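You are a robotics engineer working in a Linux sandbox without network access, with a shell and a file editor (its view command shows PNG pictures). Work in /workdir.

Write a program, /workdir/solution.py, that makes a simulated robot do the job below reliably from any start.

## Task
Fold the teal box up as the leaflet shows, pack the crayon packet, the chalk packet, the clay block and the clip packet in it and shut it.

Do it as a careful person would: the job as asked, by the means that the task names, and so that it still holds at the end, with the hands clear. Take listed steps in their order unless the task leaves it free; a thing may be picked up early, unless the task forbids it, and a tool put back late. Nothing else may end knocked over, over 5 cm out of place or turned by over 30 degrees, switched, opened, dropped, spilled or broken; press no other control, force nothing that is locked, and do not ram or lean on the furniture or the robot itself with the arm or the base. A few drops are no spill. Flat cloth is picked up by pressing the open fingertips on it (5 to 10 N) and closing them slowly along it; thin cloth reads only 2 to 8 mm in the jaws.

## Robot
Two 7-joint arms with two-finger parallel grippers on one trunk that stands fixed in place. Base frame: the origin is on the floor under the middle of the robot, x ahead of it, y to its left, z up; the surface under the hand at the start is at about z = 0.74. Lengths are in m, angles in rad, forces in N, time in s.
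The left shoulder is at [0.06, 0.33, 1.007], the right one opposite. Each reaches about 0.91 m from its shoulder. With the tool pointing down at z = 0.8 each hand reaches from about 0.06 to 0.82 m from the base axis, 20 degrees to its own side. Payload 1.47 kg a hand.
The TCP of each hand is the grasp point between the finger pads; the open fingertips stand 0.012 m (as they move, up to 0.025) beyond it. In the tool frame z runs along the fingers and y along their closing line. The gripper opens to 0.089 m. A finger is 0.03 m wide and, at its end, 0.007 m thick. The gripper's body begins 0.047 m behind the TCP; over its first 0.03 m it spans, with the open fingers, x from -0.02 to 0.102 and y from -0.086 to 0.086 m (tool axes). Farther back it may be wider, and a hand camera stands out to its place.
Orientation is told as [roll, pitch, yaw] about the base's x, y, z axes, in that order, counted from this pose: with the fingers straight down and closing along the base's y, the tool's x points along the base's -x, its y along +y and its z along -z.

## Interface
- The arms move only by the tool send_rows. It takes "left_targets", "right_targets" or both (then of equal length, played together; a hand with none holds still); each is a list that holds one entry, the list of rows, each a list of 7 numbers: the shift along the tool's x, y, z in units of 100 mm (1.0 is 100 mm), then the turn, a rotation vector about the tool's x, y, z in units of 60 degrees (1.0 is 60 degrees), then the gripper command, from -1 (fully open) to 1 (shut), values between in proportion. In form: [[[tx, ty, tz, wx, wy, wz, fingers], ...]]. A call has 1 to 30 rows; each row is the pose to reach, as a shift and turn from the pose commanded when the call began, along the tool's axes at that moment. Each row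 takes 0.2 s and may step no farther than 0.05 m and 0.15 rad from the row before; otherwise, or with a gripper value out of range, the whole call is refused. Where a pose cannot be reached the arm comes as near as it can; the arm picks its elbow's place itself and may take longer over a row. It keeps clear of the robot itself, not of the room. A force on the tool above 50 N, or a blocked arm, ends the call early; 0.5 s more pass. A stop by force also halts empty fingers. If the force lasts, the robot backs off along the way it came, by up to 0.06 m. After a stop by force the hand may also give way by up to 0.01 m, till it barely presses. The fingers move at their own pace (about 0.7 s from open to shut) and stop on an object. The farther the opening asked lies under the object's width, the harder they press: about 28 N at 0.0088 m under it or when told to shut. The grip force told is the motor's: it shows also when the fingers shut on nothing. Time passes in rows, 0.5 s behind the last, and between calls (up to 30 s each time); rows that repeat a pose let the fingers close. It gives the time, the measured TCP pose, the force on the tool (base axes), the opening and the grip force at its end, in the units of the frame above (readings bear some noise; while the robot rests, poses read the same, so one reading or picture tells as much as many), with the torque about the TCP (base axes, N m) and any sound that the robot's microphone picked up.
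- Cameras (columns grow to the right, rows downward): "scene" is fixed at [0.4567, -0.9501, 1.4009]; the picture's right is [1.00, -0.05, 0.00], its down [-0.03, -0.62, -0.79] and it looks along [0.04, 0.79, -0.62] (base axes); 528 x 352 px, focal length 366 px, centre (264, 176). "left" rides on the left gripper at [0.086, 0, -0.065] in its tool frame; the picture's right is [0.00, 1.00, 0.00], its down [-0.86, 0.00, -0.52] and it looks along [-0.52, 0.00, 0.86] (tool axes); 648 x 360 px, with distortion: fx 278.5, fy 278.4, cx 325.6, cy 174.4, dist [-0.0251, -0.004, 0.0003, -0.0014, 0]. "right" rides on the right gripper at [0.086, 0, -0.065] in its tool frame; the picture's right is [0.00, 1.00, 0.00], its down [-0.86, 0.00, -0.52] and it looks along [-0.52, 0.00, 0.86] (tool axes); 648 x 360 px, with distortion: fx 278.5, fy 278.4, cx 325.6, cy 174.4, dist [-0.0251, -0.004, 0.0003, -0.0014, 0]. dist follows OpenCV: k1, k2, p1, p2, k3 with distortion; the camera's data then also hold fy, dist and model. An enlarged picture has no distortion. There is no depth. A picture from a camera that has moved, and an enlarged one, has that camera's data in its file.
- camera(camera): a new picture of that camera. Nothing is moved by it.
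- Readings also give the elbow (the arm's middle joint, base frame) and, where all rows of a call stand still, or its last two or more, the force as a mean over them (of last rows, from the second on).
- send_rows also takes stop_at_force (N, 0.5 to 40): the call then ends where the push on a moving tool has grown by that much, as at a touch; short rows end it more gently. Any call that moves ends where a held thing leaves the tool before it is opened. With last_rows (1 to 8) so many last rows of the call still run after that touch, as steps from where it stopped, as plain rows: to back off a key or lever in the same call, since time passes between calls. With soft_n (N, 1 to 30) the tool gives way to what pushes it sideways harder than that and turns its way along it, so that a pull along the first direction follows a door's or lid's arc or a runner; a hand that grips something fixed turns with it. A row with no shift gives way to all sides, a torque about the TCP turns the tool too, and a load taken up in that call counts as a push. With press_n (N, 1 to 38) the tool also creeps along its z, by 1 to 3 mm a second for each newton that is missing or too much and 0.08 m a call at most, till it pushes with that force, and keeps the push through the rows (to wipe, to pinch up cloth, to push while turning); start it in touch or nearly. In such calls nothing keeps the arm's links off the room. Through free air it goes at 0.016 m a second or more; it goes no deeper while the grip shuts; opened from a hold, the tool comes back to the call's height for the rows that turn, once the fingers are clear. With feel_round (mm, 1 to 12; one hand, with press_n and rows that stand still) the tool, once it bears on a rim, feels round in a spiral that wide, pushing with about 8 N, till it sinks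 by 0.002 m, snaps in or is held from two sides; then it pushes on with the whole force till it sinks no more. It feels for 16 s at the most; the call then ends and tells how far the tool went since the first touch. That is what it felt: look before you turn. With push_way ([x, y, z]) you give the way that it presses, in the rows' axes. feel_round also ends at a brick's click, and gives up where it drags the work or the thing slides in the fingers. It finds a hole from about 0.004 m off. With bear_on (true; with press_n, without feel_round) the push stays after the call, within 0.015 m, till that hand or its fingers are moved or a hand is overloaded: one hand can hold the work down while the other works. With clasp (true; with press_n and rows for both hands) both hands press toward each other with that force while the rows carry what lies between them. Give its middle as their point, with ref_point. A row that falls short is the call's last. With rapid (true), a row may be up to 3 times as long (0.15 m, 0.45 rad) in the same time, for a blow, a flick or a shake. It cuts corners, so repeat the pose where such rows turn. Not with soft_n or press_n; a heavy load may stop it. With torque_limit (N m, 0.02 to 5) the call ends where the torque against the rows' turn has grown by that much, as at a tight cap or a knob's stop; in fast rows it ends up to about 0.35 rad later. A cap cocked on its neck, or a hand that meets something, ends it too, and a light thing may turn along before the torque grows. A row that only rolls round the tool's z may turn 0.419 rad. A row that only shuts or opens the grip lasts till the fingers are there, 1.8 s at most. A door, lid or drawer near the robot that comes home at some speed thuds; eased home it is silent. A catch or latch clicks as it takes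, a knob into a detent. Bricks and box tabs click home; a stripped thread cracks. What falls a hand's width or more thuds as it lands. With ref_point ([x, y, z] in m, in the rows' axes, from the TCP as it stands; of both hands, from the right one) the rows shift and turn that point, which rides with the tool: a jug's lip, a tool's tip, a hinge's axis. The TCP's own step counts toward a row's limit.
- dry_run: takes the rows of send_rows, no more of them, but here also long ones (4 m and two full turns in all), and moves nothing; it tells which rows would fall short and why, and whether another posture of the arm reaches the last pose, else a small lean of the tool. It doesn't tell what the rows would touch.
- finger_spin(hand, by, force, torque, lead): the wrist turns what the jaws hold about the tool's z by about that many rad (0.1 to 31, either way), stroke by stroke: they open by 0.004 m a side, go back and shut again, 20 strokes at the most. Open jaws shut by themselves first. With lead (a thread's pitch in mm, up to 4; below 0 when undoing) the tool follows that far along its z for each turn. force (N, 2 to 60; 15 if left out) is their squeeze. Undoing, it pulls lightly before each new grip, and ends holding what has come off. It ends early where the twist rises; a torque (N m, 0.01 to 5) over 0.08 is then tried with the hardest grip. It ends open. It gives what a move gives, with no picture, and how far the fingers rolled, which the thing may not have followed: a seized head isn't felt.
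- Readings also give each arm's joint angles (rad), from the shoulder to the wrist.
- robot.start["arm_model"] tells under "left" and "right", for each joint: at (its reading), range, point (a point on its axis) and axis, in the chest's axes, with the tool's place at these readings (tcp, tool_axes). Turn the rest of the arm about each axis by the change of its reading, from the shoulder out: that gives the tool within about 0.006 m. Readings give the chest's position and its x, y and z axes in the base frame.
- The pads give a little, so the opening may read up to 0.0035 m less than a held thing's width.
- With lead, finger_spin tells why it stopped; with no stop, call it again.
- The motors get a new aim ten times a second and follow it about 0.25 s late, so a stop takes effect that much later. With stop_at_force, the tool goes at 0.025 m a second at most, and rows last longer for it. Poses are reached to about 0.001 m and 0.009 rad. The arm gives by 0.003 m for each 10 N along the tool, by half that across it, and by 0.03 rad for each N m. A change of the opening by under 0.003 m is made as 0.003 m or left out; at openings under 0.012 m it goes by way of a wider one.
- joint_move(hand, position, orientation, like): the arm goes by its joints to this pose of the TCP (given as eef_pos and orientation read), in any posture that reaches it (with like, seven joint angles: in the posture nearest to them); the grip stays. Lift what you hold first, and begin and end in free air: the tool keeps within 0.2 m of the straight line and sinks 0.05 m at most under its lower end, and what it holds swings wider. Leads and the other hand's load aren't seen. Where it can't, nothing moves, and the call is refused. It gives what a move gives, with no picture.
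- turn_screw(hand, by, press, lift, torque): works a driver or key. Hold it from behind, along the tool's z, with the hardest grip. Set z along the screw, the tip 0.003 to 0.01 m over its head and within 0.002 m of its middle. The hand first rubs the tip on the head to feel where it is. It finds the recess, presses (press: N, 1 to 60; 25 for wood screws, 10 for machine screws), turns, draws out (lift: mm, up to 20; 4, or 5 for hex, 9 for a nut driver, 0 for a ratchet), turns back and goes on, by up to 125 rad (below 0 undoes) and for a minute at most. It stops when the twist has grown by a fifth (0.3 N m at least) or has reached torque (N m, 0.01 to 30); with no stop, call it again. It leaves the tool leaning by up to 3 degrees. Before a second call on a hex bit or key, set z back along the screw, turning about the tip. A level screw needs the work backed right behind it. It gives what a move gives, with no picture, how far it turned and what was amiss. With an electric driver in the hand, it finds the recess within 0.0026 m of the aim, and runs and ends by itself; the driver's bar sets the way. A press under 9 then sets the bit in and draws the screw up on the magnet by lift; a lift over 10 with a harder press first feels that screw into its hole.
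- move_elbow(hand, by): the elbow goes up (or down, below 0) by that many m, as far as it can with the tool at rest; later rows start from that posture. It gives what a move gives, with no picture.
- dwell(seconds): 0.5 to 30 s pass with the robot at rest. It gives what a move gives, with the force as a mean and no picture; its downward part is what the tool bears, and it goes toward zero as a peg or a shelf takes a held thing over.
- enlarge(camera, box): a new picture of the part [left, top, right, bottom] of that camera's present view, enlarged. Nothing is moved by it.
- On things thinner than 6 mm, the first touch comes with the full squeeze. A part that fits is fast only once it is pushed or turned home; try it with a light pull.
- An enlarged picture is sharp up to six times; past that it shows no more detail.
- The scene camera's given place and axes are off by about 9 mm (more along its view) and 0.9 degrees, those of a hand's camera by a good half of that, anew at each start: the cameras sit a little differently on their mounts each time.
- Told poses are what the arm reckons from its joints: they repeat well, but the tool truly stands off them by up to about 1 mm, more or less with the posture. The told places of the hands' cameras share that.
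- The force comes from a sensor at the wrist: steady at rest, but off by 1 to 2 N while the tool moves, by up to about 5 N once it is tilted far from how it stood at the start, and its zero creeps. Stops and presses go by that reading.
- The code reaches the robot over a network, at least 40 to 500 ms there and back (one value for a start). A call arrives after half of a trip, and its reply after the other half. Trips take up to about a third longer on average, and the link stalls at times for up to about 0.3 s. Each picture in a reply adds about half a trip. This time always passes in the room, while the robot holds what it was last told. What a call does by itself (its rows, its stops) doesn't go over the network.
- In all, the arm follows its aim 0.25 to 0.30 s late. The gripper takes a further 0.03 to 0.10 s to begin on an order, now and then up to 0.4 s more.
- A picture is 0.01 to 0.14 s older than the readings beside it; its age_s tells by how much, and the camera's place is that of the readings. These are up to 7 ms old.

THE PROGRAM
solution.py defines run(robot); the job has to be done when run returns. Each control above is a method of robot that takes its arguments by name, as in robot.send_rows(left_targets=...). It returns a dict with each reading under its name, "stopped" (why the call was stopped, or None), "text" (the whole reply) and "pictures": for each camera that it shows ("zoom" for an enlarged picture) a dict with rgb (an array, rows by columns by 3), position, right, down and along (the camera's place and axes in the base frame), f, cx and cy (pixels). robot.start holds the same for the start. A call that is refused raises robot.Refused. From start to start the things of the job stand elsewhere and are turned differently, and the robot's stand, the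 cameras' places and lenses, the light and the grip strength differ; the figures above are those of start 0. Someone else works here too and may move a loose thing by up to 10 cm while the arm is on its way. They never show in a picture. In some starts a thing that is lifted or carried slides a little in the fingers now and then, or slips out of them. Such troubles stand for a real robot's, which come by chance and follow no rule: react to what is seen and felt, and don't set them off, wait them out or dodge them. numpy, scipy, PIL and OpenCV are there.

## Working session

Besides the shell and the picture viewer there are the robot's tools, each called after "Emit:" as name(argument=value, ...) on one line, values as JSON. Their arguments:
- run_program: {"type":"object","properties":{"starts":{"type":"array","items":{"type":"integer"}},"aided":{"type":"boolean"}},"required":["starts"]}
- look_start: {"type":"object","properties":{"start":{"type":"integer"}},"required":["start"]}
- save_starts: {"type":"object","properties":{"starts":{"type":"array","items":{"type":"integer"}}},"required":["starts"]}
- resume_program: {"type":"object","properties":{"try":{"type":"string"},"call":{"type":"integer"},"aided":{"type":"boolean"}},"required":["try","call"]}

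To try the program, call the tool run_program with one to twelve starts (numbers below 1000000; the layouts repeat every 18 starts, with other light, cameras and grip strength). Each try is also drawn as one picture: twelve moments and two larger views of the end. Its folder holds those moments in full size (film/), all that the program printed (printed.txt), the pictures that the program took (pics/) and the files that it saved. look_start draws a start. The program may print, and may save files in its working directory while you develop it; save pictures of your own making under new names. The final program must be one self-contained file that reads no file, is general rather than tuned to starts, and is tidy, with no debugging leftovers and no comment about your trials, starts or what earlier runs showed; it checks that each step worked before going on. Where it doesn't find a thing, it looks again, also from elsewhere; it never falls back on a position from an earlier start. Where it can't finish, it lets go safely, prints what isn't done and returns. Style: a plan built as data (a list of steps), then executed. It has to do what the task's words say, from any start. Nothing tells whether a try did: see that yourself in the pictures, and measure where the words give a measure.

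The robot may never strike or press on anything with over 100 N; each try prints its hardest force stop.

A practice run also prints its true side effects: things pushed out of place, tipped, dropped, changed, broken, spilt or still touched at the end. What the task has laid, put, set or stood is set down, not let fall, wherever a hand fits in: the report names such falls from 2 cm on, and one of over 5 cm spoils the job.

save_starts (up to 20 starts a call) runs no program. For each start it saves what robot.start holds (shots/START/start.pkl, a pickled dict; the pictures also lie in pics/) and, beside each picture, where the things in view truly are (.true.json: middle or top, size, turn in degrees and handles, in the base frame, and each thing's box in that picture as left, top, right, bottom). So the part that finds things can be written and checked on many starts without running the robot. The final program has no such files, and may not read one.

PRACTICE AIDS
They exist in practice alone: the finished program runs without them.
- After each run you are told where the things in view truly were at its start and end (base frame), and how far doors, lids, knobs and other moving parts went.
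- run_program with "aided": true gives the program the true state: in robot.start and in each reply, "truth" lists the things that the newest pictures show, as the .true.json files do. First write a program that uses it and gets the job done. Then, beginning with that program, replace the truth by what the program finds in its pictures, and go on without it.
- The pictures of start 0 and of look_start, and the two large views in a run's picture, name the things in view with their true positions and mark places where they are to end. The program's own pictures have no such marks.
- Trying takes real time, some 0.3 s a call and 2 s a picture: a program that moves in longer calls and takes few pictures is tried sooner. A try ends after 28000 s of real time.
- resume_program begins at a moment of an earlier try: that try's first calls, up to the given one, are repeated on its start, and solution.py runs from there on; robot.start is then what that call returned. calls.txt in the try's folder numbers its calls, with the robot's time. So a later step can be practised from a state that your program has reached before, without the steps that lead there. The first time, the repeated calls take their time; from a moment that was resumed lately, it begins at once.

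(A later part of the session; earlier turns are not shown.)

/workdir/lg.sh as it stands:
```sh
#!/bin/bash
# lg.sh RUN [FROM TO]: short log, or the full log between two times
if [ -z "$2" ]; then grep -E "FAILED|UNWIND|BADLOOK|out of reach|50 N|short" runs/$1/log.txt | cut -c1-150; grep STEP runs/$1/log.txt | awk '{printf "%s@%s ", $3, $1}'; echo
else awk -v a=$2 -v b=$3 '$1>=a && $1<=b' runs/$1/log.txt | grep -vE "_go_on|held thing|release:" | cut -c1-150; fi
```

Emit:
run_program(starts=[47,49,50,51,52,53,54,62], aided=true)

```text
start 47: the program ran to its end; ended at 806 s after 365 calls; force stops 0; side effects: none; picture: runs/069_start47/film.png
truly, at the start (base frame, m): teal box middle [0.49, -0.276, 0.741], turned 180.0 degrees; crayon packet middle [0.437, 0.079, 0.757], turned -88.0 degrees; teal box inside top [0.49, -0.277, 0.743], turned 180.0 degrees; chalk packet middle [0.441, -0.011, 0.759], turned -88.0 degrees; clay block middle [0.567, 0.084, 0.758], turned -88.0 degrees; clip packet middle [0.571, -0.006, 0.758], turned -88.0 degrees; teal box front wall middle [0.49, -0.162, 0.741], turned to -0.0 degrees (shut 90.0, open 0.0); teal box wall top middle [0.49, -0.132, 0.741], turned to -0.0 degrees (shut 90.0, open 0.0); teal box left side middle [0.618, -0.276, 0.741], turned to 0.0 degrees (shut 90.0, open 0.0); teal box right side middle [0.362, -0.275, 0.741], turned to 0.0 degrees (shut 90.0, open 0.0); teal box back wall middle [0.489, -0.389, 0.741], turned to -0.0 degrees (shut 90.0, open 0.0); teal box inner wall middle [0.491, -0.103, 0.741], turned to -0.0 degrees (shut 90.0, open 0.0); teal box left front ear middle [0.618, -0.164, 0.741], turned to -0.0 degrees (shut 90.0, open 0.0); teal box right front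 ear middle [0.362, -0.162, 0.741], turned to -0.0 degrees (shut 90.0, open 0.0); order board middle [0.504, 0.036, 0.744], turned -88.0 degrees; teal box left back ear middle [0.617, -0.389, 0.741], turned to 0.0 degrees (shut 90.0, open 0.0)
truly, at the end (base frame, m): teal box middle [0.432, -0.172, 0.742], turned -175.0 degrees; crayon packet middle [0.437, 0.079, 0.757], turned -88.0 degrees; teal box inside top [0.432, -0.174, 0.743], turned -175.0 degrees; chalk packet middle [0.441, -0.011, 0.759], turned -88.0 degrees; clay block middle [0.567, 0.084, 0.758], turned -88.0 degrees; clip packet middle [0.571, -0.006, 0.758], turned -88.0 degrees; teal box lid middle [0.45, -0.393, 0.741], turned to 0.0 degrees (shut 90.0, open 0.0); teal box back wall middle [0.441, -0.285, 0.742], turned to -0.0 degrees (shut 90.0, open 0.0); teal box left back ear middle [0.511, -0.25, 0.768], turned to 87.1 degrees (shut 90.0, open 0.0); teal box right back ear middle [0.367, -0.263, 0.768], turned to 86.7 degrees (shut 90.0, open 0.0); teal box left lid wing middle [0.546, -0.388, 0.762], turned to 93.4 degrees (shut 90.0, open 0.0); teal box right lid wing middle [0.356, -0.404, 0.762], turned to 95.5 degrees (shut 90.0, open 0.0); order board middle [0.504, 0.036, 0.744], turned -88.0 degrees; teal box wall top middle [0.425, -0.089, 0.795], turned to 85.2 degrees (shut 90.0, open 0.0); teal box lid flap middle [0.459, -0.496, 0.742], turned to 0.1 degrees (shut 90.0, open 0.0); teal box left front ear middle [0.497, -0.083, 0.768], turned to 89.6 degrees (shut 90.0, open 0.0)
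truly, parts that move: teal box front wall turns from 90 (shut) to 0 (open) degrees: -0 at the start, -0.1 to 90.5 on the way, 89.5 at the end; teal box wall top turns from 90 (shut) to 0 (open) degrees: -0 at the start, -0.3 to 97.8 on the way, 85.2 at the end; teal box left side turns from 90 (shut) to 0 (open) degrees: 0 at the start, 0 to 146.9 on the way, 89.3 at the end; teal box right side turns from 90 (shut) to 0 (open) degrees: 0 at the start, 0 to 153.4 on the way, 89.9 at the end; teal box back wall turns from 90 (shut) to 0 (open) degrees: -0 at the start, -0.8 to 0.8 on the way, -0 at the end; teal box inner wall turns from 90 (shut) to 0 (open) degrees: -0 at the start, -2.2 to 109.1 on the way, 94 at the end; teal box left front ear turns from 90 (shut) to 0 (open) degrees: -0 at the start, -27.9 to 149.4 on the way, 89.6 at the end; teal box right front ear turns from 90 (shut) to 0 (open) degrees: -0 at the start, -54 to 149.4 on the way, 89.6 at the end
Could not roll the inner wall down: the inner wall sprang back
Could not fold the flap: the box does not look as expected
Could not fold the flap: the box does not look as expected
Could not fold the flap: the box does not look as expected
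Could not fold the flap: the box does not look as expected
Could not fold the flap: the box does not look as expected
Could not fold the flap: the box does not look as expected
Not done: fold the flap, fold the back wall up, pack the crayon packet, pack the chalk packet, pack the clay block, pack the clip packet, shut the lid

start 49: the program ran to its end; ended at 822 s after 399 calls; force stops 0; side effects: none; picture: runs/069_start49/film.png
truly, at the start (base frame, m): teal box middle [0.571, -0.254, 0.741], turned -169.0 degrees; crayon packet middle [0.702, 0.025, 0.757], turned 91.0 degrees; teal box inside top [0.571, -0.256, 0.743], turned -169.0 degrees; chalk packet middle [0.701, 0.115, 0.759], turned 91.0 degrees; clay block middle [0.572, 0.024, 0.758], turned 91.0 degrees; clip packet middle [0.571, 0.114, 0.758], turned 91.0 degrees; teal box right side middle [0.445, -0.279, 0.741], turned to 0.0 degrees (shut 90.0, open 0.0); teal box front wall middle [0.549, -0.143, 0.741], turned to -0.0 degrees (shut 90.0, open 0.0); teal box right front ear middle [0.424, -0.169, 0.741], turned to -0.0 degrees (shut 90.0, open 0.0); teal box wall top middle [0.543, -0.114, 0.741], turned to -0.0 degrees (shut 90.0, open 0.0); teal box back wall middle [0.593, -0.365, 0.741], turned to -0.0 degrees (shut 90.0, open 0.0); teal box right back ear middle [0.467, -0.389, 0.741], turned to 0.0 degrees (shut 90.0, open 0.0); teal box inner wall middle [0.538, -0.085, 0.741], turned to -0.0 degrees (shut 90.0, open 0.0); teal box left side middle [0.697, -0.229, 0.741], turned to 0.0 degrees (shut 90.0, open 0.0); teal box left front ear middle [0.675, -0.119, 0.741], turned to -0.0 degrees (shut 90.0, open 0.0); teal box left back ear middle [0.718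, -0.34, 0.741], turned to 0.0 degrees (shut 90.0, open 0.0)
truly, at the end (base frame, m): teal box middle [0.47, -0.132, 0.741], turned -179.0 degrees; teal box wall top middle [0.468, -0.048, 0.795], turned to 84.4 degrees (shut 90.0, open 0.0); teal box front wall middle [0.468, -0.045, 0.768], turned to 89.5 degrees (shut 90.0, open 0.0); teal box inner wall middle [0.468, -0.052, 0.769], turned to 94.8 degrees (shut 90.0, open 0.0); teal box lid flap middle [0.468, -0.057, 0.767], turned to 85.6 degrees (shut 90.0, open 0.0); teal box lid middle [0.47, -0.139, 0.792], turned to 94.2 degrees (shut 90.0, open 0.0); teal box left lid wing middle [0.565, -0.134, 0.771], turned to 93.9 degrees (shut 90.0, open 0.0); teal box left side middle [0.571, -0.129, 0.768], turned to 89.6 degrees (shut 90.0, open 0.0); order board middle [0.636, 0.069, 0.744], turned 91.0 degrees; teal box right side middle [0.368, -0.134, 0.768], turned to 89.9 degrees (shut 90.0, open 0.0); teal box back wall middle [0.472, -0.219, 0.768], turned to 87.7 degrees (shut 90.0, open 0.0); box leaflet middle [0.859, -0.26, 0.873], turned -81.0 degrees
truly, parts that move: teal box right side turns from 90 (shut) to 0 (open) degrees: 0 at the start, 0 to 157.7 on the way, 89.9 at the end; teal box front wall turns from 90 (shut) to 0 (open) degrees: -0 at the start, -0.4 to 90.5 on the way, 89.5 at the end; teal box right front ear turns from 90 (shut) to 0 (open) degrees: -0 at the start, -68.3 to 149.8 on the way, 89.6 at the end; teal box wall top turns from 90 (shut) to 0 (open) degrees: -0 at the start, -0.3 to 96.3 on the way, 84.4 at the end; teal box back wall turns from 90 (shut) to 0 (open) degrees: -0 at the start, -1.1 to 90.5 on the way, 87.7 at the end; teal box right back ear turns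 from 90 (shut) to 0 (open) degrees: 0 at the start, -68.2 to 150.2 on the way, 89.5 at the end; teal box inner wall turns from 90 (shut) to 0 (open) degrees: -0 at the start, -2.3 to 109.2 on the way, 94.8 at the end; teal box left side turns from 90 (shut) to 0 (open) degrees: 0 at the start, 0 to 143.4 on the way, 89.6 at the end
Could not pack the chalk packet: the packet is not in the fingers
The box is folded, packed and shut.

start 50: the program ran to its end; ended at 779 s after 384 calls; force stops 0; side effects: none; picture: runs/069_start50/film.png
truly, at the start (base frame, m): teal box middle [0.499, -0.067, 0.741], turned 160.0 degrees; crayon packet middle [0.492, 0.221, 0.757], turned -8.0 degrees; teal box inside top [0.499, -0.069, 0.743], turned 160.0 degrees; chalk packet middle [0.581, 0.208, 0.759], turned -8.0 degrees; clay block middle [0.511, 0.349, 0.758], turned -8.0 degrees; clip packet middle [0.6, 0.336, 0.758], turned -8.0 degrees; teal box right side middle [0.379, -0.024, 0.741], turned to 0.0 degrees (shut 90.0, open 0.0); teal box right back ear middle [0.34, -0.129, 0.741], turned to 0.0 degrees (shut 90.0, open 0.0); teal box back wall middle [0.46, -0.174, 0.741], turned to -0.0 degrees (shut 90.0, open 0.0); order board middle [0.546, 0.279, 0.744], turned -8.0 degrees; teal box right front ear middle [0.418, 0.082, 0.741], turned to -0.0 degrees (shut 90.0, open 0.0); teal box right lid wing middle [0.312, -0.238, 0.741], turned to 0.0 degrees (shut 90.0, open 0.0); teal box front wall middle [0.538, 0.039, 0.741], turned to -0.0 degrees (shut 90.0, open 0.0); teal box lid middle [0.423, -0.275, 0.741], turned to 0.0 degrees (shut 90.0, open 0.0); teal box wall top middle [0.548, 0.067, 0.741], turned to -0.0 degrees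 (shut 90.0, open 0.0); teal box left side middle [0.62, -0.111, 0.741], turned to 0.0 degrees (shut 90.0, open 0.0)
truly, at the end (base frame, m): teal box wall top middle [0.477, -0.028, 0.795], turned to 84.7 degrees (shut 90.0, open 0.0); teal box front wall middle [0.477, -0.025, 0.768], turned to 89.5 degrees (shut 90.0, open 0.0); teal box inner wall middle [0.477, -0.032, 0.769], turned to 94.5 degrees (shut 90.0, open 0.0); teal box lid flap middle [0.477, -0.036, 0.766], turned to 85.4 degrees (shut 90.0, open 0.0); teal box lid middle [0.479, -0.118, 0.791], turned to 94.4 degrees (shut 90.0, open 0.0); teal box left side middle [0.58, -0.109, 0.768], turned to 89.7 degrees (shut 90.0, open 0.0); teal box left lid wing middle [0.574, -0.114, 0.77], turned to 92.8 degrees (shut 90.0, open 0.0); teal box right lid wing middle [0.382, -0.118, 0.77], turned to 90.6 degrees (shut 90.0, open 0.0); teal box right side middle [0.377, -0.113, 0.768], turned to 89.7 degrees (shut 90.0, open 0.0); teal box back wall middle [0.48, -0.199, 0.768], turned to 87.9 degrees (shut 90.0, open 0.0); order board middle [0.546, 0.279, 0.744], turned -8.0 degrees; box leaflet middle [0.798, -0.173, 0.873], turned -92.0 degrees; practice cloth middle [0.66, -0.688, 0.755], its own corners [[0.573, -0.621, 0.76], [0.552, -0.756, 0.742], [0.738, -0.744, 0.752], [0.758, -0.641, 0.741]], 31% lying open
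truly, parts that move: teal box right side turns from 90 (shut) to 0 (open) degrees: 0 at the start, 0 to 149.1 on the way, 89.7 at the end; teal box right back ear turns from 90 (shut) to 0 (open) degrees: 0 at the start, -37.6 to 150.2 on the way, 89.5 at the end; teal box back wall turns from 90 (shut) to 0 (open) degrees: -0 at the start, -0.6 to 90.5 on the way, 87.9 at the end; teal box right front ear turns from 90 (shut) to 0 (open) degrees: -0 at the start, -37.7 to 149.4 on the way, 89.6 at the end; teal box right lid wing turns from 90 (shut) to 0 (open) degrees: 0 at the start, 0 to 155.1 on the way, 90.6 at the end; teal box front wall turns from 90 (shut) to 0 (open) degrees: -0 at the start, -0.3 to 90.5 on the way, 89.5 at the end; teal box lid turns from 90 (shut) to 0 (open) degrees: 0 at the start, -0.9 to 94.4 on the way, 94.4 at the end; teal box wall top turns from 90 (shut) to 0 (open) degrees: -0 at the start, -0.2 to 97.7 on the way, 84.7 at the end
Could not pack the crayon packet: the crayon packet does not lie at its place
The box is folded, packed and shut.

start 51: the program ran to its end; ended at 835 s after 385 calls; force stops 0; side effects: none; picture: runs/069_start51/film.png
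truly, at the start (base frame, m): teal box middle [0.421, -0.174, 0.741], turned 176.0 degrees; crayon packet middle [0.499, 0.286, 0.757], turned -88.0 degrees; teal box inside top [0.421, -0.176, 0.743], turned 176.0 degrees; chalk packet middle [0.502, 0.196, 0.759], turned -88.0 degrees; clay block middle [0.629, 0.29, 0.758], turned -88.0 degrees; clip packet middle [0.632, 0.2, 0.758], turned -88.0 degrees; teal box front wall middle [0.429, -0.061, 0.741], turned to -0.0 degrees (shut 90.0, open 0.0); teal box wall top middle [0.431, -0.031, 0.741], turned to -0.0 degrees (shut 90.0, open 0.0); teal box left side middle [0.549, -0.183, 0.741], turned to 0.0 degrees (shut 90.0, open 0.0); teal box inner wall middle [0.433, -0.002, 0.741], turned to -0.0 degrees (shut 90.0, open 0.0); teal box left front ear middle [0.556, -0.071, 0.741], turned to -0.0 degrees (shut 90.0, open 0.0); teal box right side middle [0.293, -0.165, 0.741], turned to 0.0 degrees (shut 90.0, open 0.0); teal box right front ear middle [0.301, -0.053, 0.741], turned to -0.0 degrees (shut 90.0, open 0.0); teal box back wall middle [0.413, -0.287, 0.741], turned to -0.0 degrees (shut 90.0, open 0.0); teal box left back ear middle [0.541, -0.295, 0.741], turned to 0.0 degrees (shut 90.0, open 0.0); teal box right back ear middle [0.285, -0.277, 0.741], turned to 0.0 degrees (shut 90.0, open 0.0)
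truly, at the end (base frame, m): teal box middle [0.469, -0.104, 0.741], turned -175.0 degrees; teal box wall top middle [0.462, -0.02, 0.795], turned to 86.6 degrees (shut 90.0, open 0.0); teal box front wall middle [0.462, -0.017, 0.768], turned to 89.5 degrees (shut 90.0, open 0.0); teal box inner wall middle [0.462, -0.024, 0.769], turned to 92.6 degrees (shut 90.0, open 0.0); teal box lid flap middle [0.463, -0.029, 0.767], turned to 85.9 degrees (shut 90.0, open 0.0); teal box lid middle [0.47, -0.11, 0.792], turned to 93.9 degrees (shut 90.0, open 0.0); teal box left lid wing middle [0.564, -0.1, 0.771], turned to 94.9 degrees (shut 90.0, open 0.0); teal box left side middle [0.57, -0.095, 0.768], turned to 89.6 degrees (shut 90.0, open 0.0); teal box right lid wing middle [0.372, -0.116, 0.771], turned to 89.1 degrees (shut 90.0, open 0.0); teal box right side middle [0.368, -0.112, 0.768], turned to 90.1 degrees (shut 90.0, open 0.0); order board middle [0.565, 0.243, 0.744], turned -88.0 degrees; teal box back wall middle [0.476, -0.191, 0.768], turned to 88.1 degrees (shut 90.0, open 0.0); box leaflet middle [0.767, -0.215, 0.873], turned -107.0 degrees
truly, parts that move: teal box front wall turns from 90 (shut) to 0 (open) degrees: -0 at the start, -0.9 to 90.5 on the way, 89.5 at the end; teal box wall top turns from 90 (shut) to 0 (open) degrees: -0 at the start, -0.3 to 97.9 on the way, 86.6 at the end; teal box left side turns from 90 (shut) to 0 (open) degrees: 0 at the start, 0 to 145.9 on the way, 89.6 at the end; teal box inner wall turns from 90 (shut) to 0 (open) degrees: -0 at the start, -3.5 to 109.4 on the way, 92.6 at the end; teal box left front ear turns from 90 (shut) to 0 (open) degrees: -0 at the start, -26.7 to 148.7 on the way, 89.6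 at the end; teal box right side turns from 90 (shut) to 0 (open) degrees: 0 at the start, 0 to 151.8 on the way, 90.1 at the end; teal box right front ear turns from 90 (shut) to 0 (open) degrees: -0 at the start, -48.5 to 148.2 on the way, 89.6 at the end; teal box back wall turns from 90 (shut) to 0 (open) degrees: -0 at the start, -0.6 to 90.5 on the way, 88.1 at the end
The box is folded, packed and shut.

start 52: the program ran to its end; ended at 894 s after 376 calls; force stops 0; side effects: none; picture: runs/069_start52/film.png
truly, at the start (base frame, m): teal box middle [0.508, -0.237, 0.741], turned 149.0 degrees; crayon packet middle [0.68, 0.138, 0.757], turned 95.0 degrees; teal box inside top [0.507, -0.239, 0.743], turned 149.0 degrees; chalk packet middle [0.672, 0.228, 0.759], turned 95.0 degrees; clay block middle [0.551, 0.127, 0.758], turned 95.0 degrees; clip packet middle [0.543, 0.216, 0.758], turned 95.0 degrees; teal box right side middle [0.398, -0.172, 0.741], turned to 0.0 degrees (shut 90.0, open 0.0); teal box front wall middle [0.566, -0.14, 0.741], turned to -0.0 degrees (shut 90.0, open 0.0); teal box wall top middle [0.581, -0.114, 0.741], turned to -0.0 degrees (shut 90.0, open 0.0); teal box back wall middle [0.45, -0.335, 0.741], turned to -0.0 degrees (shut 90.0, open 0.0); teal box right front ear middle [0.455, -0.075, 0.741], turned to -0.0 degrees (shut 90.0, open 0.0); teal box left side middle [0.618, -0.303, 0.741], turned to 0.0 degrees (shut 90.0, open 0.0); teal box inner wall middle [0.596, -0.089, 0.741], turned to -0.0 degrees (shut 90.0, open 0.0); teal box right back ear middle [0.34, -0.269, 0.741], turned to 0.0 degrees (shut 90.0, open 0.0); teal box left front ear middle [0.675, -0.206, 0.741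], turned to -0.0 degrees (shut 90.0, open 0.0); teal box left back ear middle [0.56, -0.399, 0.741], turned to 0.0 degrees (shut 90.0, open 0.0)
truly, at the end (base frame, m): teal box wall top middle [0.492, -0.021, 0.795], turned to 85.1 degrees (shut 90.0, open 0.0); teal box front wall middle [0.492, -0.018, 0.768], turned to 89.5 degrees (shut 90.0, open 0.0); teal box inner wall middle [0.492, -0.025, 0.769], turned to 94.1 degrees (shut 90.0, open 0.0); teal box lid flap middle [0.492, -0.03, 0.766], turned to 85.2 degrees (shut 90.0, open 0.0); teal box lid middle [0.493, -0.112, 0.791], turned to 94.5 degrees (shut 90.0, open 0.0); teal box left side middle [0.595, -0.103, 0.768], turned to 89.7 degrees (shut 90.0, open 0.0); teal box left lid wing middle [0.59, -0.108, 0.77], turned to 91.6 degrees (shut 90.0, open 0.0); order board middle [0.612, 0.177, 0.744], turned 95.0 degrees; teal box right lid wing middle [0.397, -0.111, 0.77], turned to 93.2 degrees (shut 90.0, open 0.0); teal box right side middle [0.392, -0.107, 0.768], turned to 89.8 degrees (shut 90.0, open 0.0); teal box back wall middle [0.495, -0.192, 0.768], turned to 87.8 degrees (shut 90.0, open 0.0); box leaflet middle [0.819, -0.183, 0.873], turned -93.0 degrees
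truly, parts that move: teal box right side turns from 90 (shut) to 0 (open) degrees: 0 at the start, 0 to 153.1 on the way, 89.8 at the end; teal box front wall turns from 90 (shut) to 0 (open) degrees: -0 at the start, -0.1 to 90.5 on the way, 89.5 at the end; teal box wall top turns from 90 (shut) to 0 (open) degrees: -0 at the start, -0.3 to 97.4 on the way, 85.1 at the end; teal box back wall turns from 90 (shut) to 0 (open) degrees: -0 at the start, -0.3 to 90.5 on the way, 87.8 at the end; teal box right front ear turns from 90 (shut) to 0 (open) degrees: -0 at the start, -52.6 to 149.7 on the way, 89.6 at the end; teal box left side turns from 90 (shut) to 0 (open) degrees: 0 at the start, 0 to 144.5 on the way, 89.7 at the end; teal box inner wall turns from 90 (shut) to 0 (open) degrees: -0 at the start, -2 to 109.5 on the way, 94.1 at the end; teal box right back ear turns from 90 (shut) to 0 (open) degrees: 0 at the start, -52.6 to 150.2 on the way, 89.5 at the end
The box is folded, packed and shut.

start 53: the program ran to its end; ended at 800 s after 386 calls; force stops 0; side effects: none; picture: runs/069_start53/film.png
truly, at the start (base frame, m): teal box middle [0.523, -0.226, 0.741], turned 178.0 degrees; crayon packet middle [0.645, 0.026, 0.757], turned 45.0 degrees; teal box inside top [0.523, -0.228, 0.743], turned 178.0 degrees; chalk packet middle [0.708, 0.09, 0.759], turned 45.0 degrees; clay block middle [0.552, 0.117, 0.758], turned 45.0 degrees; clip packet middle [0.615, 0.181, 0.758], turned 45.0 degrees; teal box right side middle [0.394, -0.223, 0.741], turned to 0.0 degrees (shut 90.0, open 0.0); teal box right back ear middle [0.392, -0.335, 0.741], turned to 0.0 degrees (shut 90.0, open 0.0); teal box right front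 ear middle [0.398, -0.11, 0.741], turned to -0.0 degrees (shut 90.0, open 0.0); teal box back wall middle [0.52, -0.339, 0.741], turned to -0.0 degrees (shut 90.0, open 0.0); order board middle [0.63, 0.103, 0.744], turned 45.0 degrees; teal box front wall middle [0.526, -0.113, 0.741], turned to -0.0 degrees (shut 90.0, open 0.0); teal box right lid wing middle [0.399, -0.447, 0.741], turned to 0.0 degrees (shut 90.0, open 0.0); teal box inner wall middle [0.527, -0.053, 0.741], turned to -0.0 degrees (shut 90.0, open 0.0); teal box wall top middle [0.526, -0.083, 0.741], turned to -0.0 degrees (shut 90.0, open 0.0); teal box lid middle [0.517, -0.447, 0.741], turned to 0.0 degrees (shut 90.0, open 0.0)
truly, at the end (base frame, m): teal box wall top middle [0.494, -0.011, 0.795], turned to 85.4 degrees (shut 90.0, open 0.0); teal box front wall middle [0.494, -0.008, 0.768], turned to 89.5 degrees (shut 90.0, open 0.0); teal box inner wall middle [0.495, -0.015, 0.769], turned to 93.8 degrees (shut 90.0, open 0.0); teal box lid flap middle [0.495, -0.019, 0.767], turned to 85.6 degrees (shut 90.0, open 0.0); order board middle [0.63, 0.103, 0.744], turned 45.0 degrees; teal box lid middle [0.503, -0.101, 0.792], turned to 94.2 degrees (shut 90.0, open 0.0); teal box left lid wing middle [0.599, -0.089, 0.771], turned to 92.0 degrees (shut 90.0, open 0.0); teal box left side middle [0.604, -0.084, 0.768], turned to 89.6 degrees (shut 90.0, open 0.0); teal box right lid wing middle [0.406, -0.108, 0.771], turned to 89.9 degrees (shut 90.0, open 0.0); teal box right side middle [0.401, -0.104, 0.768], turned to 89.6 degrees (shut 90.0, open 0.0); teal box back wall middle [0.511, -0.181, 0.768], turned to 87.8 degrees (shut 90.0, open 0.0); box leaflet middle [0.866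, -0.318, 0.873], turned -99.0 degrees
truly, parts that move: teal box right side turns from 90 (shut) to 0 (open) degrees: 0 at the start, 0 to 146.7 on the way, 89.6 at the end; teal box right back ear turns from 90 (shut) to 0 (open) degrees: 0 at the start, -27.9 to 150.1 on the way, 89.7 at the end; teal box right front ear turns from 90 (shut) to 0 (open) degrees: -0 at the start, -27.9 to 149.6 on the way, 89.6 at the end; teal box back wall turns from 90 (shut) to 0 (open) degrees: -0 at the start, -0.5 to 90.5 on the way, 87.8 at the end; teal box front wall turns from 90 (shut) to 0 (open) degrees: -0 at the start, -0.1 to 90.5 on the way, 89.5 at the end; teal box right lid wing turns from 90 (shut) to 0 (open) degrees: 0 at the start, 0 to 153.5 on the way, 89.9 at the end; teal box inner wall turns from 90 (shut) to 0 (open) degrees: -0 at the start, -3 to 109.2 on the way, 93.8 at the end; teal box wall top turns from 90 (shut) to 0 (open) degrees: -0 at the start, -0.3 to 97.8 on the way, 85.4 at the end
The box is folded, packed and shut.

start 54: the program ran to its end; ended at 892 s after 400 calls; force stops 0; side effects: none; picture: runs/069_start54/film.png
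truly, at the start (base frame, m): teal box middle [0.462, -0.216, 0.741], turned -157.0 degrees; crayon packet middle [0.578, 0.161, 0.757], turned -88.0 degrees; teal box inside top [0.462, -0.217, 0.743], turned -157.0 degrees; chalk packet middle [0.58, 0.071, 0.759], turned -88.0 degrees; clay block middle [0.708, 0.165, 0.758], turned -88.0 degrees; clip packet middle [0.71, 0.075, 0.758], turned -88.0 degrees; teal box front wall middle [0.418, -0.111, 0.741], turned to -0.0 degrees (shut 90.0, open 0.0); teal box wall top middle [0.407, -0.084, 0.741], turned to -0.0 degrees (shut 90.0, open 0.0); teal box inner wall middle [0.395, -0.056, 0.741], turned to -0.0 degrees (shut 90.0, open 0.0); teal box left front ear middle [0.536, -0.063, 0.741], turned to -0.0 degrees (shut 90.0, open 0.0); teal box right front ear middle [0.3, -0.161, 0.741], turned to -0.0 degrees (shut 90.0, open 0.0); teal box left side middle [0.58, -0.166, 0.741], turned to 0.0 degrees (shut 90.0, open 0.0); teal box right side middle [0.343, -0.265, 0.741], turned to 0.0 degrees (shut 90.0, open 0.0); teal box back wall middle [0.505, -0.32, 0.741], turned to -0.0 degrees (shut 90.0, open 0.0); teal box left back ear middle [0.623, -0.27, 0.741], turned to 0.0 degrees (shut 90.0, open 0.0); teal box right back ear middle [0.387, -0.369, 0.741], turned to 0.0 degrees (shut 90.0, open 0.0)
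truly, at the end (base frame, m): teal box middle [0.489, -0.103, 0.741], turned -179.0 degrees; teal box wall top middle [0.488, -0.019, 0.795], turned to 86.1 degrees (shut 90.0, open 0.0); teal box front wall middle [0.488, -0.016, 0.768], turned to 89.5 degrees (shut 90.0, open 0.0); teal box inner wall middle [0.488, -0.023, 0.769], turned to 93.1 degrees (shut 90.0, open 0.0); teal box lid flap middle [0.488, -0.027, 0.767], turned to 85.6 degrees (shut 90.0, open 0.0); teal box lid middle [0.49, -0.11, 0.792], turned to 94.2 degrees (shut 90.0, open 0.0); teal box left lid wing middle [0.585, -0.105, 0.771], turned to 93.3 degrees (shut 90.0, open 0.0); teal box left side middle [0.591, -0.101, 0.768], turned to 89.6 degrees (shut 90.0, open 0.0); order board middle [0.644, 0.118, 0.744], turned -88.0 degrees; teal box right side middle [0.388, -0.105, 0.768], turned to 89.9 degrees (shut 90.0, open 0.0); teal box back wall middle [0.491, -0.19, 0.768], turned to 87.7 degrees (shut 90.0, open 0.0); box leaflet middle [0.798, -0.257, 0.873], turned -77.0 degrees
truly, parts that move: teal box front wall turns from 90 (shut) to 0 (open) degrees: -0 at the start, -0.2 to 90.5 on the way, 89.5 at the end; teal box wall top turns from 90 (shut) to 0 (open) degrees: -0 at the start, -0.3 to 97.7 on the way, 86.1 at the end; teal box inner wall turns from 90 (shut) to 0 (open) degrees: -0 at the start, -0.4 to 108.9 on the way, 93.1 at the end; teal box left front ear turns from 90 (shut) to 0 (open) degrees: -0 at the start, -27.9 to 148.6 on the way, 89.6 at the end; teal box right front ear turns from 90 (shut) to 0 (open) degrees: -0 at the start, -59.6 to 148.1 on the way, 89.6 at the end; teal box left side turns from 90 (shut) to 0 (open) degrees: 0 at the start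, 0 to 146.7 on the way, 89.6 at the end; teal box right side turns from 90 (shut) to 0 (open) degrees: 0 at the start, 0 to 155.1 on the way, 89.9 at the end; teal box back wall turns from 90 (shut) to 0 (open) degrees: -0 at the start, -0.6 to 90.5 on the way, 87.7 at the end
The box is folded, packed and shut.

start 62: the program ran to its end; ended at 942 s after 440 calls; force stops 1, the hardest at 50 N; side effects: none; picture: runs/069_start62/film.png
truly, at the start (base frame, m): teal box middle [0.392, -0.173, 0.741], turned -172.0 degrees; crayon packet middle [0.466, 0.224, 0.757], turned 129.0 degrees; teal box inside top [0.392, -0.174, 0.743], turned -172.0 degrees; chalk packet middle [0.41, 0.295, 0.759], turned 129.0 degrees; clay block middle [0.364, 0.143, 0.758], turned 129.0 degrees; clip packet middle [0.308, 0.213, 0.758], turned 129.0 degrees; teal box left side middle [0.519, -0.155, 0.741], turned to 0.0 degrees (shut 90.0, open 0.0); teal box front wall middle [0.376, -0.06, 0.741], turned to -0.0 degrees (shut 90.0, open 0.0); teal box left front ear middle [0.503, -0.043, 0.741], turned to -0.0 degrees (shut 90.0, open 0.0); teal box wall top middle [0.372, -0.031, 0.741], turned to -0.0 degrees (shut 90.0, open 0.0); order board middle [0.387, 0.219, 0.744], turned 129.0 degrees; teal box back wall middle [0.408, -0.285, 0.741], turned to -0.0 degrees (shut 90.0, open 0.0); teal box inner wall middle [0.368, -0.002, 0.741], turned to -0.0 degrees (shut 90.0, open 0.0); teal box left back ear middle [0.534, -0.266, 0.741], turned to 0.0 degrees (shut 90.0, open 0.0); teal box right side middle [0.265, -0.19, 0.741], turned to 0.0 degrees (shut 90.0, open 0.0); box leaflet middle [0.671, -0.289, 0.873], turned -89.0 degrees
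truly, at the end (base frame, m): teal box middle [0.383, -0.166, 0.742], turned -168.0 degrees; crayon packet middle [0.466, 0.224, 0.757], turned 129.0 degrees; teal box inside top [0.383, -0.167, 0.743], turned -168.0 degrees; chalk packet middle [0.41, 0.295, 0.759], turned 129.0 degrees; clay block middle [0.364, 0.143, 0.758], turned 129.0 degrees; clip packet middle [0.308, 0.213, 0.758], turned 129.0 degrees; teal box lid middle [0.429, -0.382, 0.741], turned to 0.0 degrees (shut 90.0, open 0.0); teal box back wall middle [0.407, -0.276, 0.742], turned to -0.0 degrees (shut 90.0, open 0.0); teal box left back ear middle [0.471, -0.233, 0.768], turned to 87.7 degrees (shut 90.0, open 0.0); teal box right back ear middle [0.33, -0.263, 0.768], turned to 87.3 degrees (shut 90.0, open 0.0); teal box left lid wing middle [0.523, -0.365, 0.762], turned to 94.9 degrees (shut 90.0, open 0.0); teal box right lid wing middle [0.337, -0.405, 0.762], turned to 94.4 degrees (shut 90.0, open 0.0); teal box lid flap middle [0.449, -0.472, 0.761], turned to 61.9 degrees (shut 90.0, open 0.0); teal box left front ear middle [0.436, -0.069, 0.768], turned to 89.6 degrees (shut 90.0, open 0.0); teal box wall top middle [0.365, -0.084, 0.795], turned to 86.7 degrees (shut 90.0, open 0.0); order board middle [0.387, 0.219, 0.744], turned 129.0 degrees
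truly, parts that move: teal box left side turns from 90 (shut) to 0 (open) degrees: 0 at the start, 0 to 146.8 on the way, 89.5 at the end; teal box front wall turns from 90 (shut) to 0 (open) degrees: -0 at the start, -0.1 to 90.5 on the way, 89.5 at the end; teal box left front ear turns from 90 (shut) to 0 (open) degrees: -0 at the start, -27.9 to 148.3 on the way, 89.6 at the end; teal box wall top turns from 90 (shut) to 0 (open) degrees: -0 at the start, -0.3 to 97.7 on the way, 86.7 at the end; teal box back wall turns from 90 (shut) to 0 (open) degrees: -0 at the start, -0.5 to 1.4 on the way, -0 at the end; teal box inner wall turns from 90 (shut) to 0 (open) degrees: -0 at the start, -2.5 to 109.4 on the way, 92.5 at the end; teal box left back ear turns from 90 (shut) to 0 (open) degrees: 0 at the start, -27.9 to 150.6 on the way, 87.7 at the end; teal box right side turns from 90 (shut) to 0 (open) degrees: 0 at the start, 0 to 148.7 on the way, 90 at the end
Could not fold the right side up: the edge slipped off the finger
Could not fold the front wall up: the box does not look as expected
Could not fold the back wall up: the box does not look as expected
Could not fold the back wall up: the box does not look as expected
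Could not fold the back wall up: the box does not look as expected
Could not fold the back wall up: the box does not look as expected
Could not fold the back wall up: the box does not look as expected
Could not fold the back wall up: the box does not look as expected
Not done: fold the back wall up, pack the crayon packet, pack the chalk packet, pack the clay block, pack the clip packet, shut the lid
```

```bash
cd /workdir && ./lg.sh 069_start47; ./lg.sh 069_start62; cat src/b_vision.py
```

```text
 392     >> left hand out of reach, approached as far as the arm can: row 7 (row 7: the arm is stretched; short by 0.004 m and 0.035 rad)
 425 FAILED 9 Failed('the inner wall sprang back')
 468     >> left hand out of reach, approached as far as the arm can: row 2 (row 2: the arm is stretched; short by 0.016 m and 0.0 rad)
 676  BADLOOK #49 432.7 -172.8 4.8 | 0.7 -0.8 -0.2 | e0.75 n111 m1139 rw120/96
 676  BADLOOK #49 432.7 -172.8 4.8 | 0.7 -0.8 -0.2 | e0.76 n111 m1139 rw120/96
 676 FAILED 14 Failed('the box does not look as expected')
 703  BADLOOK #52 431.9 -171.7 5.0 | -0.1 0.3 0.0 | e0.83 n110 m1275 rw120/96
 703  BADLOOK #52 432.0 -171.8 5.0 | -0.0 0.2 0.0 | e0.83 n110 m1264 rw120/96
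 727  BADLOOK #55 431.9 -172.0 5.0 | -0.1 0.0 0.0 | e0.82 n112 m1288 rw120/96
 727  BADLOOK #55 431.9 -172.0 5.0 | -0.1 -0.0 0.0 | e0.82 n112 m1288 rw120/96
 750  BADLOOK #58 432.1 -172.0 5.0 | 0.1 -0.0 0.0 | e0.85 n108 m1279 rw120/96
 750  BADLOOK #58 432.1 -172.1 5.0 | 0.1 -0.1 0.0 | e0.86 n106 m1279 rw120/96
 774  BADLOOK #61 432.1 -171.6 5.0 | 0.1 0.4 0.0 | e0.83 n111 m1313 rw120/96
 774  BADLOOK #61 432.1 -171.6 5.0 | 0.1 0.4 0.0 | e0.83 n111 m1304 rw120/96
 798  BADLOOK #64 432.0 -171.7 5.0 | -0.0 0.3 0.0 | e0.83 n110 m1287 rw120/96
 798  BADLOOK #64 432.0 -171.7 5.0 | -0.0 0.3 0.0 | e0.84 n109 m1287 rw120/96
0@0 1@44 2@73 3@122 4@176 5@225 6@255 7@299 8@346 9@398 9@472 10@519 11@545 12@592 13@620 14@666 
 135     >> stopped in row 11 (left hand): the force on the tool passed its limit at 50 N (the readings are from after the stop); the commanded pose i
 139 FAILED 2 Failed('the edge slipped off the finger')
 166  UNWIND left -99 -6 133 120 29 47 17
 509  BADLOOK #37 389.1 -153.7 3.4 | 0.1 -0.7 0.4 | e0.60 n168 m1183 fw38/42 wt32/37
 509  BADLOOK #37 389.0 -153.8 3.4 | 0.0 -0.8 0.4 | e0.60 n168 m1210 fw37/42 wt32/37
 509 FAILED 8 Failed('the box does not look as expected')
 819  BADLOOK #60 383.1 -164.9 12.1 | 0.1 1.1 0.1 | e0.86 n124 m1218 rw110/94
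 819  BADLOOK #60 383.2 -165.0 12.1 | 0.2 1.0 0.1 | e0.87 n121 m1228 rw110/94
 819 FAILED 15 Failed('the box does not look as expected')
 844  BADLOOK #63 383.1 -164.7 12.1 | 0.1 1.3 0.1 | e0.86 n130 m1182 rw110/94
 844  BADLOOK #63 383.2 -164.8 12.1 | 0.2 1.2 0.1 | e0.87 n129 m1171 rw110/94
 866  BADLOOK #66 383.0 -164.8 12.1 | -0.0 1.2 0.1 | e0.86 n130 m1167 rw110/94
 866  BADLOOK #66 383.0 -164.8 12.1 | 0.0 1.2 0.1 | e0.86 n130 m1167 rw110/94
 889  BADLOOK #69 382.9 -164.8 12.2 | -0.1 1.2 0.2 | e0.87 n130 m1235 rw110/94
 889  BADLOOK #69 383.0 -164.8 12.1 | -0.0 1.2 0.1 | e0.86 n131 m1235 rw110/94
 911  BADLOOK #72 382.9 -164.7 12.1 | -0.1 1.3 0.1 | e0.86 n130 m1147 rw110/94
 911  BADLOOK #72 383.0 -164.7 12.1 | -0.0 1.3 0.1 | e0.87 n129 m1147 rw110/94
 934  BADLOOK #75 383.0 -164.5 12.2 | -0.0 1.5 0.2 | e0.86 n131 m1196 rw110/94
 934  BADLOOK #75 383.0 -164.5 12.2 | 0.0 1.5 0.2 | e0.86 n131 m1196 rw110/94
0@0 1@42 2@110 2@193 3@244 4@294 5@340 6@368 7@410 8@458 8@573 9@585 10@621 11@645 12@690 13@719 14@763 15@810 
# ---------------------------------------------------------------- the box as hinged panels

CARD = 3.0


class Panel:
    """A convex piece of card, described where it lies in the flat blank."""

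    def __init__(self, outline, parent=None, hinge=(0, 0), outward=U):
        self.parent, self.outward = parent, outward
        self.hinge = np.array([*hinge, CARD / 2])
        self.corners = cv2.convexHull(np.float32(outline))[:, 0].astype(float)
        self.length = max((self.corners - hinge) @ outward[:2])
        faces, limits, samples = [Z, -Z], [CARD, 0.0], []
        for first, second in zip(self.corners, np.roll(self.corners, -1, axis=0)):
            along = np.append(unit(second - first), 0)
            faces.append(np.cross(along, Z))
            limits.append(faces[-1][:2] @ first)
            count = int(np.linalg.norm(second - first) / 5)
            for part in (np.arange(count) + 0.5) / max(count, 1):
                for height, face in ((CARD, Z), (0.0, -Z)):
                    samples.append([np.append(first + part * (second - first), height), along, faces[-1], face])
        self.faces, self.limits, self.samples = np.array(faces), np.array(limits), np.array(samples)

    def bent(self, angle):
        axes = turn(np.cross(self.outward, Z), angle)
        return frame(axes, self.hinge - axes @ self.hinge)

    def is_hit(self, eye, rays):
        slope = rays @ self.faces.T
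        distance = (self.limits - self.faces @ eye) / np.where(slope == 0, 1e-12, slope)
        return np.where(slope < 0, distance, 0).max(axis=1) < np.where(slope < 0, np.inf, distance).min(axis=1)


def make_panels():
    def strip(*half):
        return [(sign * u, v) for u, v in half for sign in (1, -1)]

    panels = {
        "base": Panel(strip((101.5, 86.5), (101.5, -86.5))),
        "front wall": Panel(strip((101.5, 86.5), (101.5, 139.6)), "base", (0, 86.5), V),
        "wall top": Panel(strip((98.6, 139.6), (98.6, 146.6)), "front wall", (0, 139.6), V),
        "inner wall": Panel(strip((98.6, 146.6), (95.6, 196.5)), "wall top", (0, 146.6), V),
        "back wall": Panel(strip((101.5, -86.5), (101.5, -139.6)), "base", (0, -86.5), -V),
        "lid": Panel(strip((97, -139.6), (97, -302)), "back wall", (0, -139.6), -V),
        "flap": Panel(strip((91.5, -302), (79.5, -346)), "lid", (0, -302), -V),
    }
    wing = [(97, -147), (106, -149), (116, -155), (128, -170), (140.8, -196), (140.8, -278), (97, -295)]
    ear = [(104.5, 83.2), (152, 83.2), (152, 121.7), (142, 142.2), (104.5, 142.2)]
    for side, su in (("left", 1), ("right", -1)):
        wall = [(su * u, v) for u in (101.5, 154.3) for v in (83.2, -83.2)]
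        panels[f"{side} side"] = Panel(wall, "base", (su * 101.5, 0), su * U)
        panels[f"{side} wing"] = Panel([(su * u, v) for u, v in wing], "lid", (su * 97, -220), su * U)
        tab = [(su * u, v) for u, v in ((37, 196.5), (73, 196.5), (71, 199.3), (39, 199.3))]
        panels[f"{side} tab"] = Panel(tab, "inner wall", (0, 196.5), V)
        for end, sv in (("front", 1), ("back", -1)):
            panels[f"{side} {end} ear"] = Panel([(su * u, sv * v) for u, v in ear], f"{side} side",
                                                (su * 101.5, sv * 83.2), sv * V)
    return panels


PANELS = make_panels()


class Box:
    """Where the box lies (x, y, yaw) and how far each panel is folded."""

    def __init__(self, place, angles=None):
        self.place = np.array(place, float)
        self.angles = dict(angles or dict.fromkeys(PANELS, 0.0))
        self.error = np.inf

    def folded(self, angles):
        return Box(self.place, {**self.angles, **angles})

    def distance(self, place):
        """How far the box's corners lie from where they would at another place."""
        return np.linalg.norm(self.place[:2] - place[:2]) + 3 * abs(wrapped(self.place[2] - place[2]))

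    @property
    def pose(self):
        return table_frame(*self.place)

    def panel_poses(self):
        poses = {None: self.pose}
        for name, panel in PANELS.items():
            poses[name] = poses[panel.parent] @ panel.bent(self.angles[name])
        return poses

    def hits(self, view, pixels):
        """For each panel, which of the pixels it covers."""
        rays, poses = view.rays(pixels), self.panel_poses()
        inverses = (np.linalg.inv(poses[name]) for name in PANELS)
        return np.array([panel.is_hit(carry(inverse, view.pose[:3, 3]), rays @ inverse[:3, :3].T)
                         for panel, inverse in zip(PANELS.values(), inverses)])

    def covers(self, view, pixels):
        return self.hits(view, pixels).any(axis=0)

    def silhouette(self, view):
        """Points where the printed faces end in the picture: (panel, flat point, pixel, outward normal)."""
        poses, found = self.panel_poses(), []
        for index, (name, panel) in enumerate(PANELS.items()):
            point, along, outward, face = panel.samples.transpose(1, 0, 2)
            sight = carry(np.linalg.inv(poses[name]), view.pose[:3, 3]) - point
            pixel, ahead, beyond = (view.project(carry(poses[name], point + step)) for step in (0, along, outward))
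            keep = ((sight * face).sum(1) > 0.15 * np.linalg.norm(sight, axis=1)) & view.shows(pixel, 5)
            normal = (ahead - pixel)[keep] @ [[0, 1], [-1, 0]]
            normal *= np.sign((normal * (beyond - pixel)[keep]).sum(1, keepdims=True))
            normal /= np.linalg.norm(normal, axis=1, keepdims=True) + 1e-12
            found.append((np.full(keep.sum(), index), point[keep], pixel[keep], normal))
        index, point, pixel, normal = (np.concatenate(part) for part in zip(*found))
        others = self.hits(view, pixel + 0.5 * normal)
        others[index, np.arange(len(index))] = False
        free = ~others.any(axis=0) & ~self.covers(view, pixel + 6 * normal)
        return index[free], point[free], pixel[free], normal[free]


# ---------------------------------------------------------------- pictures

WOOD = np.array([140.0, 120.0, 88.0])


class Mount:
    """Corrects a camera's told place: by a shift and a turn on its hand, and by a shift in the room."""

    def __init__(self):
        self.on_hand, self.in_room = np.zeros(6), np.zeros(3)

    def correct(self, told):
        swing = Rotation.from_rotvec(self.on_hand[3:], degrees=True).as_matrix()
        return shifted(told, self.in_room) @ frame(swing, self.on_hand[:3])


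class View:
    """A hand camera's picture, freed of distortion and of its colour cast."""

    def __init__(self, picture, mount):
        self.focal = np.array([picture["f"], picture.get("fy", picture["f"])])
        self.centre = np.array([picture["cx"], picture["cy"]])
        lens = np.array([[self.focal[0], 0, self.centre[0]], [0, self.focal[1], self.centre[1]], [0, 0, 1]])
        rgb = cv2.undistort(np.ascontiguousarray(picture["rgb"][..., :3]), lens,
                            np.array(picture.get("dist", np.zeros(5)), float))
        self.rgb = cv2.GaussianBlur(np.float32(rgb), (0, 0), 0.8)
        axes = Rotation.from_matrix(np.column_stack([picture[key] for key in ("right", "down", "along")]))
        self.told = frame(axes.as_matrix(), 1000 * np.array(picture["position"]))
        self.mount = mount
        brown = self.rgb[self._brown()]
        if len(brown) > 4000 and np.percentile(brown[:, 1], 95) > 80:
            self.rgb *= WOOD / np.median(brown[brown[:, 1] > 0.75 * np.percentile(brown[:, 1], 95)], axis=0)
        red, green, blue = self.rgb.transpose(2, 0, 1)
        self.tint = (green + blue) / 2 - red
        self.teal = (red < 0.75 * green - 3) & (blue > 0.72 * green) & (blue < 1.3 * green)
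        self.wood = self._brown()
        self.table = self.wood | self._brown(darkest=24, palest=0.76)
        self.dark = (self.rgb.max(axis=2) < 55) & ~self.teal

    def _brown(self, darkest=45, palest=0.85):
        red, green, blue = self.rgb.transpose(2, 0, 1)
        return (red > green) & (red < 1.45 * green) & (blue < palest * green) & (blue > green / 2) & (green > darkest)

    @property
    def pose(self):
        return self.mount.correct(self.told)

    def project(self, points):
        local = carry(np.linalg.inv(self.pose), points)
        return self.centre + self.focal * local[..., :2] / np.maximum(local[..., 2:], 1e-3)

    def rays(self, pixels):
        return np.column_stack([(pixels - self.centre) / self.focal, np.ones(len(pixels))]) @ self.pose[:3, :3].T

    def on_level(self, pixels, height):
        rays, eye = self.rays(pixels), self.pose[:3, 3]
        return eye + rays * ((height - eye[2]) / np.minimum(rays[:, 2], -0.05))[:, None]

    def shows(self, pixels, margin=0):
        return ((pixels >= margin) & (pixels <= np.array(self.teal.shape[::-1]) - 1 - margin)).all(axis=-1)

    @staticmethod
    def read(layer, pixels):
        return ndimage.map_coordinates(np.float32(layer), [pixels[..., 1], pixels[..., 0]], order=1)

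    def grid(self, step):
        rows, columns = np.mgrid[step // 2:self.teal.shape[0]:step, step // 2:self.teal.shape[1]:step]
        return np.column_stack([columns.ravel(), rows.ravel()]), rows.shape


def largest_patch(mask):
    labels, count = ndimage.label(mask)
    return labels == 1 + np.argmax(np.bincount(labels.ravel())[1:]) if count else mask


def find_edges(view, pixel, normal, reach):
    """How far along each normal the card ends and the table begins; NaN where that is not seen."""
    steps, half = np.arange(-reach - 3, reach + 3.1, 0.5), 6
    line = pixel[:, None] + steps[:, None] * normal[:, None]
    tint, teal, wood = (view.read(layer, line) for layer in (view.tint, view.teal, view.table))
    valid = (teal[:, :-2 * half] > 0.9) & (wood[:, 2 * half:] > 0.9)
    drop = (tint[:, half - 2:-half - 2] - tint[:, half + 2:tint.shape[1] - half + 2]) * valid
    best = np.argmax(drop / (1 + np.abs(steps[half:-half]) / (2 * reach)), axis=1)
    window = np.take_along_axis(tint, best[:, None] + np.arange(2 * half + 1), axis=1)
    share = (window - window[:, -1:]) / np.maximum(window[:, :1] - window[:, -1:], 1)
    return np.where(drop.max(axis=1) > 6, steps[best] + 0.5 * (share.sum(axis=1) - 0.5), np.nan)


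def fit_box(box, views, doubt, reaches, slack=20.0, mount=None):
    """Lays the box's outline on the edges in the views, and returns the box that fits.

    `doubt` names the angles that may be off, and by how much; `slack` does so for the place.
    A `mount` that is given is corrected along the way.
    """
    names = list(doubt)
    prior = np.concatenate([box.place, [box.angles[name] for name in names], [0] * 6 if mount else []])
    spread = np.concatenate([[slack, slack, slack / 4], list(doubt.values()), [6] * 3 + [0.7] * 3 if mount else []])

    def unpack(values):
        if mount:
            mount.on_hand = values[-6:]
        return Box(values[:3], {**box.angles, **dict(zip(names, values[3:]))})

    def misses(values, edges):
        poses = unpack(values).panel_poses()
        stack = np.array([poses[name] for name in PANELS])
        gaps = []
        for view, index, point, seen, normal in edges:
            placed = np.einsum("nij,nj->ni", stack[index, :3, :3], point) + stack[index, :3, 3]
            gaps.append(((view.project(placed) - seen) * normal).sum(axis=1))
        return np.concatenate(gaps)

    values = prior
    for reach in reaches:
        edges = []
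        for view in views:
            index, point, pixel, normal = unpack(values).silhouette(view)
            offset = find_edges(view, pixel, normal, reach)
            seen = np.isfinite(offset)
            edges.append((view, index[seen], point[seen], (pixel + offset[:, None] * normal)[seen], normal[seen]))
        gaps = misses(values, edges)
        slopes = np.column_stack([(misses(values + 0.01 * step, edges) - gaps) / 0.01 for step in np.eye(len(values))])
        for scale in (reach, reach / 2, reach / 3, reach / 4):
            weights = 0.3 / (1 + (gaps / scale) ** 2)
            firmness = slopes.T @ (weights[:, None] * slopes) + np.diag(spread ** -2.0)
            values = values - np.linalg.solve(firmness, slopes.T @ (weights * gaps) + (values - prior) / spread ** 2)
            gaps = misses(values, edges)
    fitted = unpack(values)
    fitted.error = (np.sqrt(np.diag(np.linalg.inv(firmness)))[:3] * (1, 1, 3)).max()
    fitted.count = len(gaps)  # DEV
    return fitted


def mismatch(box, view):
    """The area in mm2 where the picture shows table in place of the box, or more card beside it."""
    pixels, shape = view.grid(4)
    covered = box.covers(view, pixels).reshape(shape)
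    teal, wood = (layer[pixels[:, 1], pixels[:, 0]].reshape(shape) for layer in (view.teal, view.wood))
    joined = ndimage.binary_propagation(teal & covered, mask=teal)
    wrong = ndimage.binary_opening(covered & wood, np.ones((3, 3)))
    extras, count = ndimage.label(ndimage.binary_opening(joined & ~covered, np.ones((2, 2))))
    for extra in (extras == index + 1 for index in range(count)):
        around = ndimage.binary_dilation(extra, iterations=3) & ~teal
        if wood[around].sum() > 0.3 * around.sum():    # the teal drawings on the leaflet lie on white
            wrong |= extra
    depth = carry(np.linalg.inv(view.pose), view.on_level(pixels[wrong.ravel()], TABLE))[:, 2]
    return ((4 * np.minimum(depth, 450) / view.focal[0]) ** 2).sum()


def search_box(angles, view, yaws):
    """The place at which a box folded like this best covers the largest teal patch of a view from above."""
    pixels, shape = view.grid(8)
    patch = largest_patch(ndimage.binary_opening(view.teal, iterations=2))[pixels[:, 1], pixels[:, 0]]
    if patch.sum() < 30:
        return None
    known = patch | view.wood[pixels[:, 1], pixels[:, 0]]
    ground = view.on_level(pixels, TABLE)[:, :2]
    trials = []
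    for yaw in yaws:
        box = Box([*ground[patch].mean(axis=0), yaw], angles)
        for _ in range(4):
            covered = box.covers(view, pixels) & known
            overlap = (covered & patch).sum() / (covered | patch).sum()
            trials.append((overlap, Box(box.place, angles)))
            box.place[:2] += ground[patch].mean(axis=0) - ground[covered].mean(axis=0) if covered.any() else 0
    return max(trials, key=lambda trial: trial[0])[1]
```

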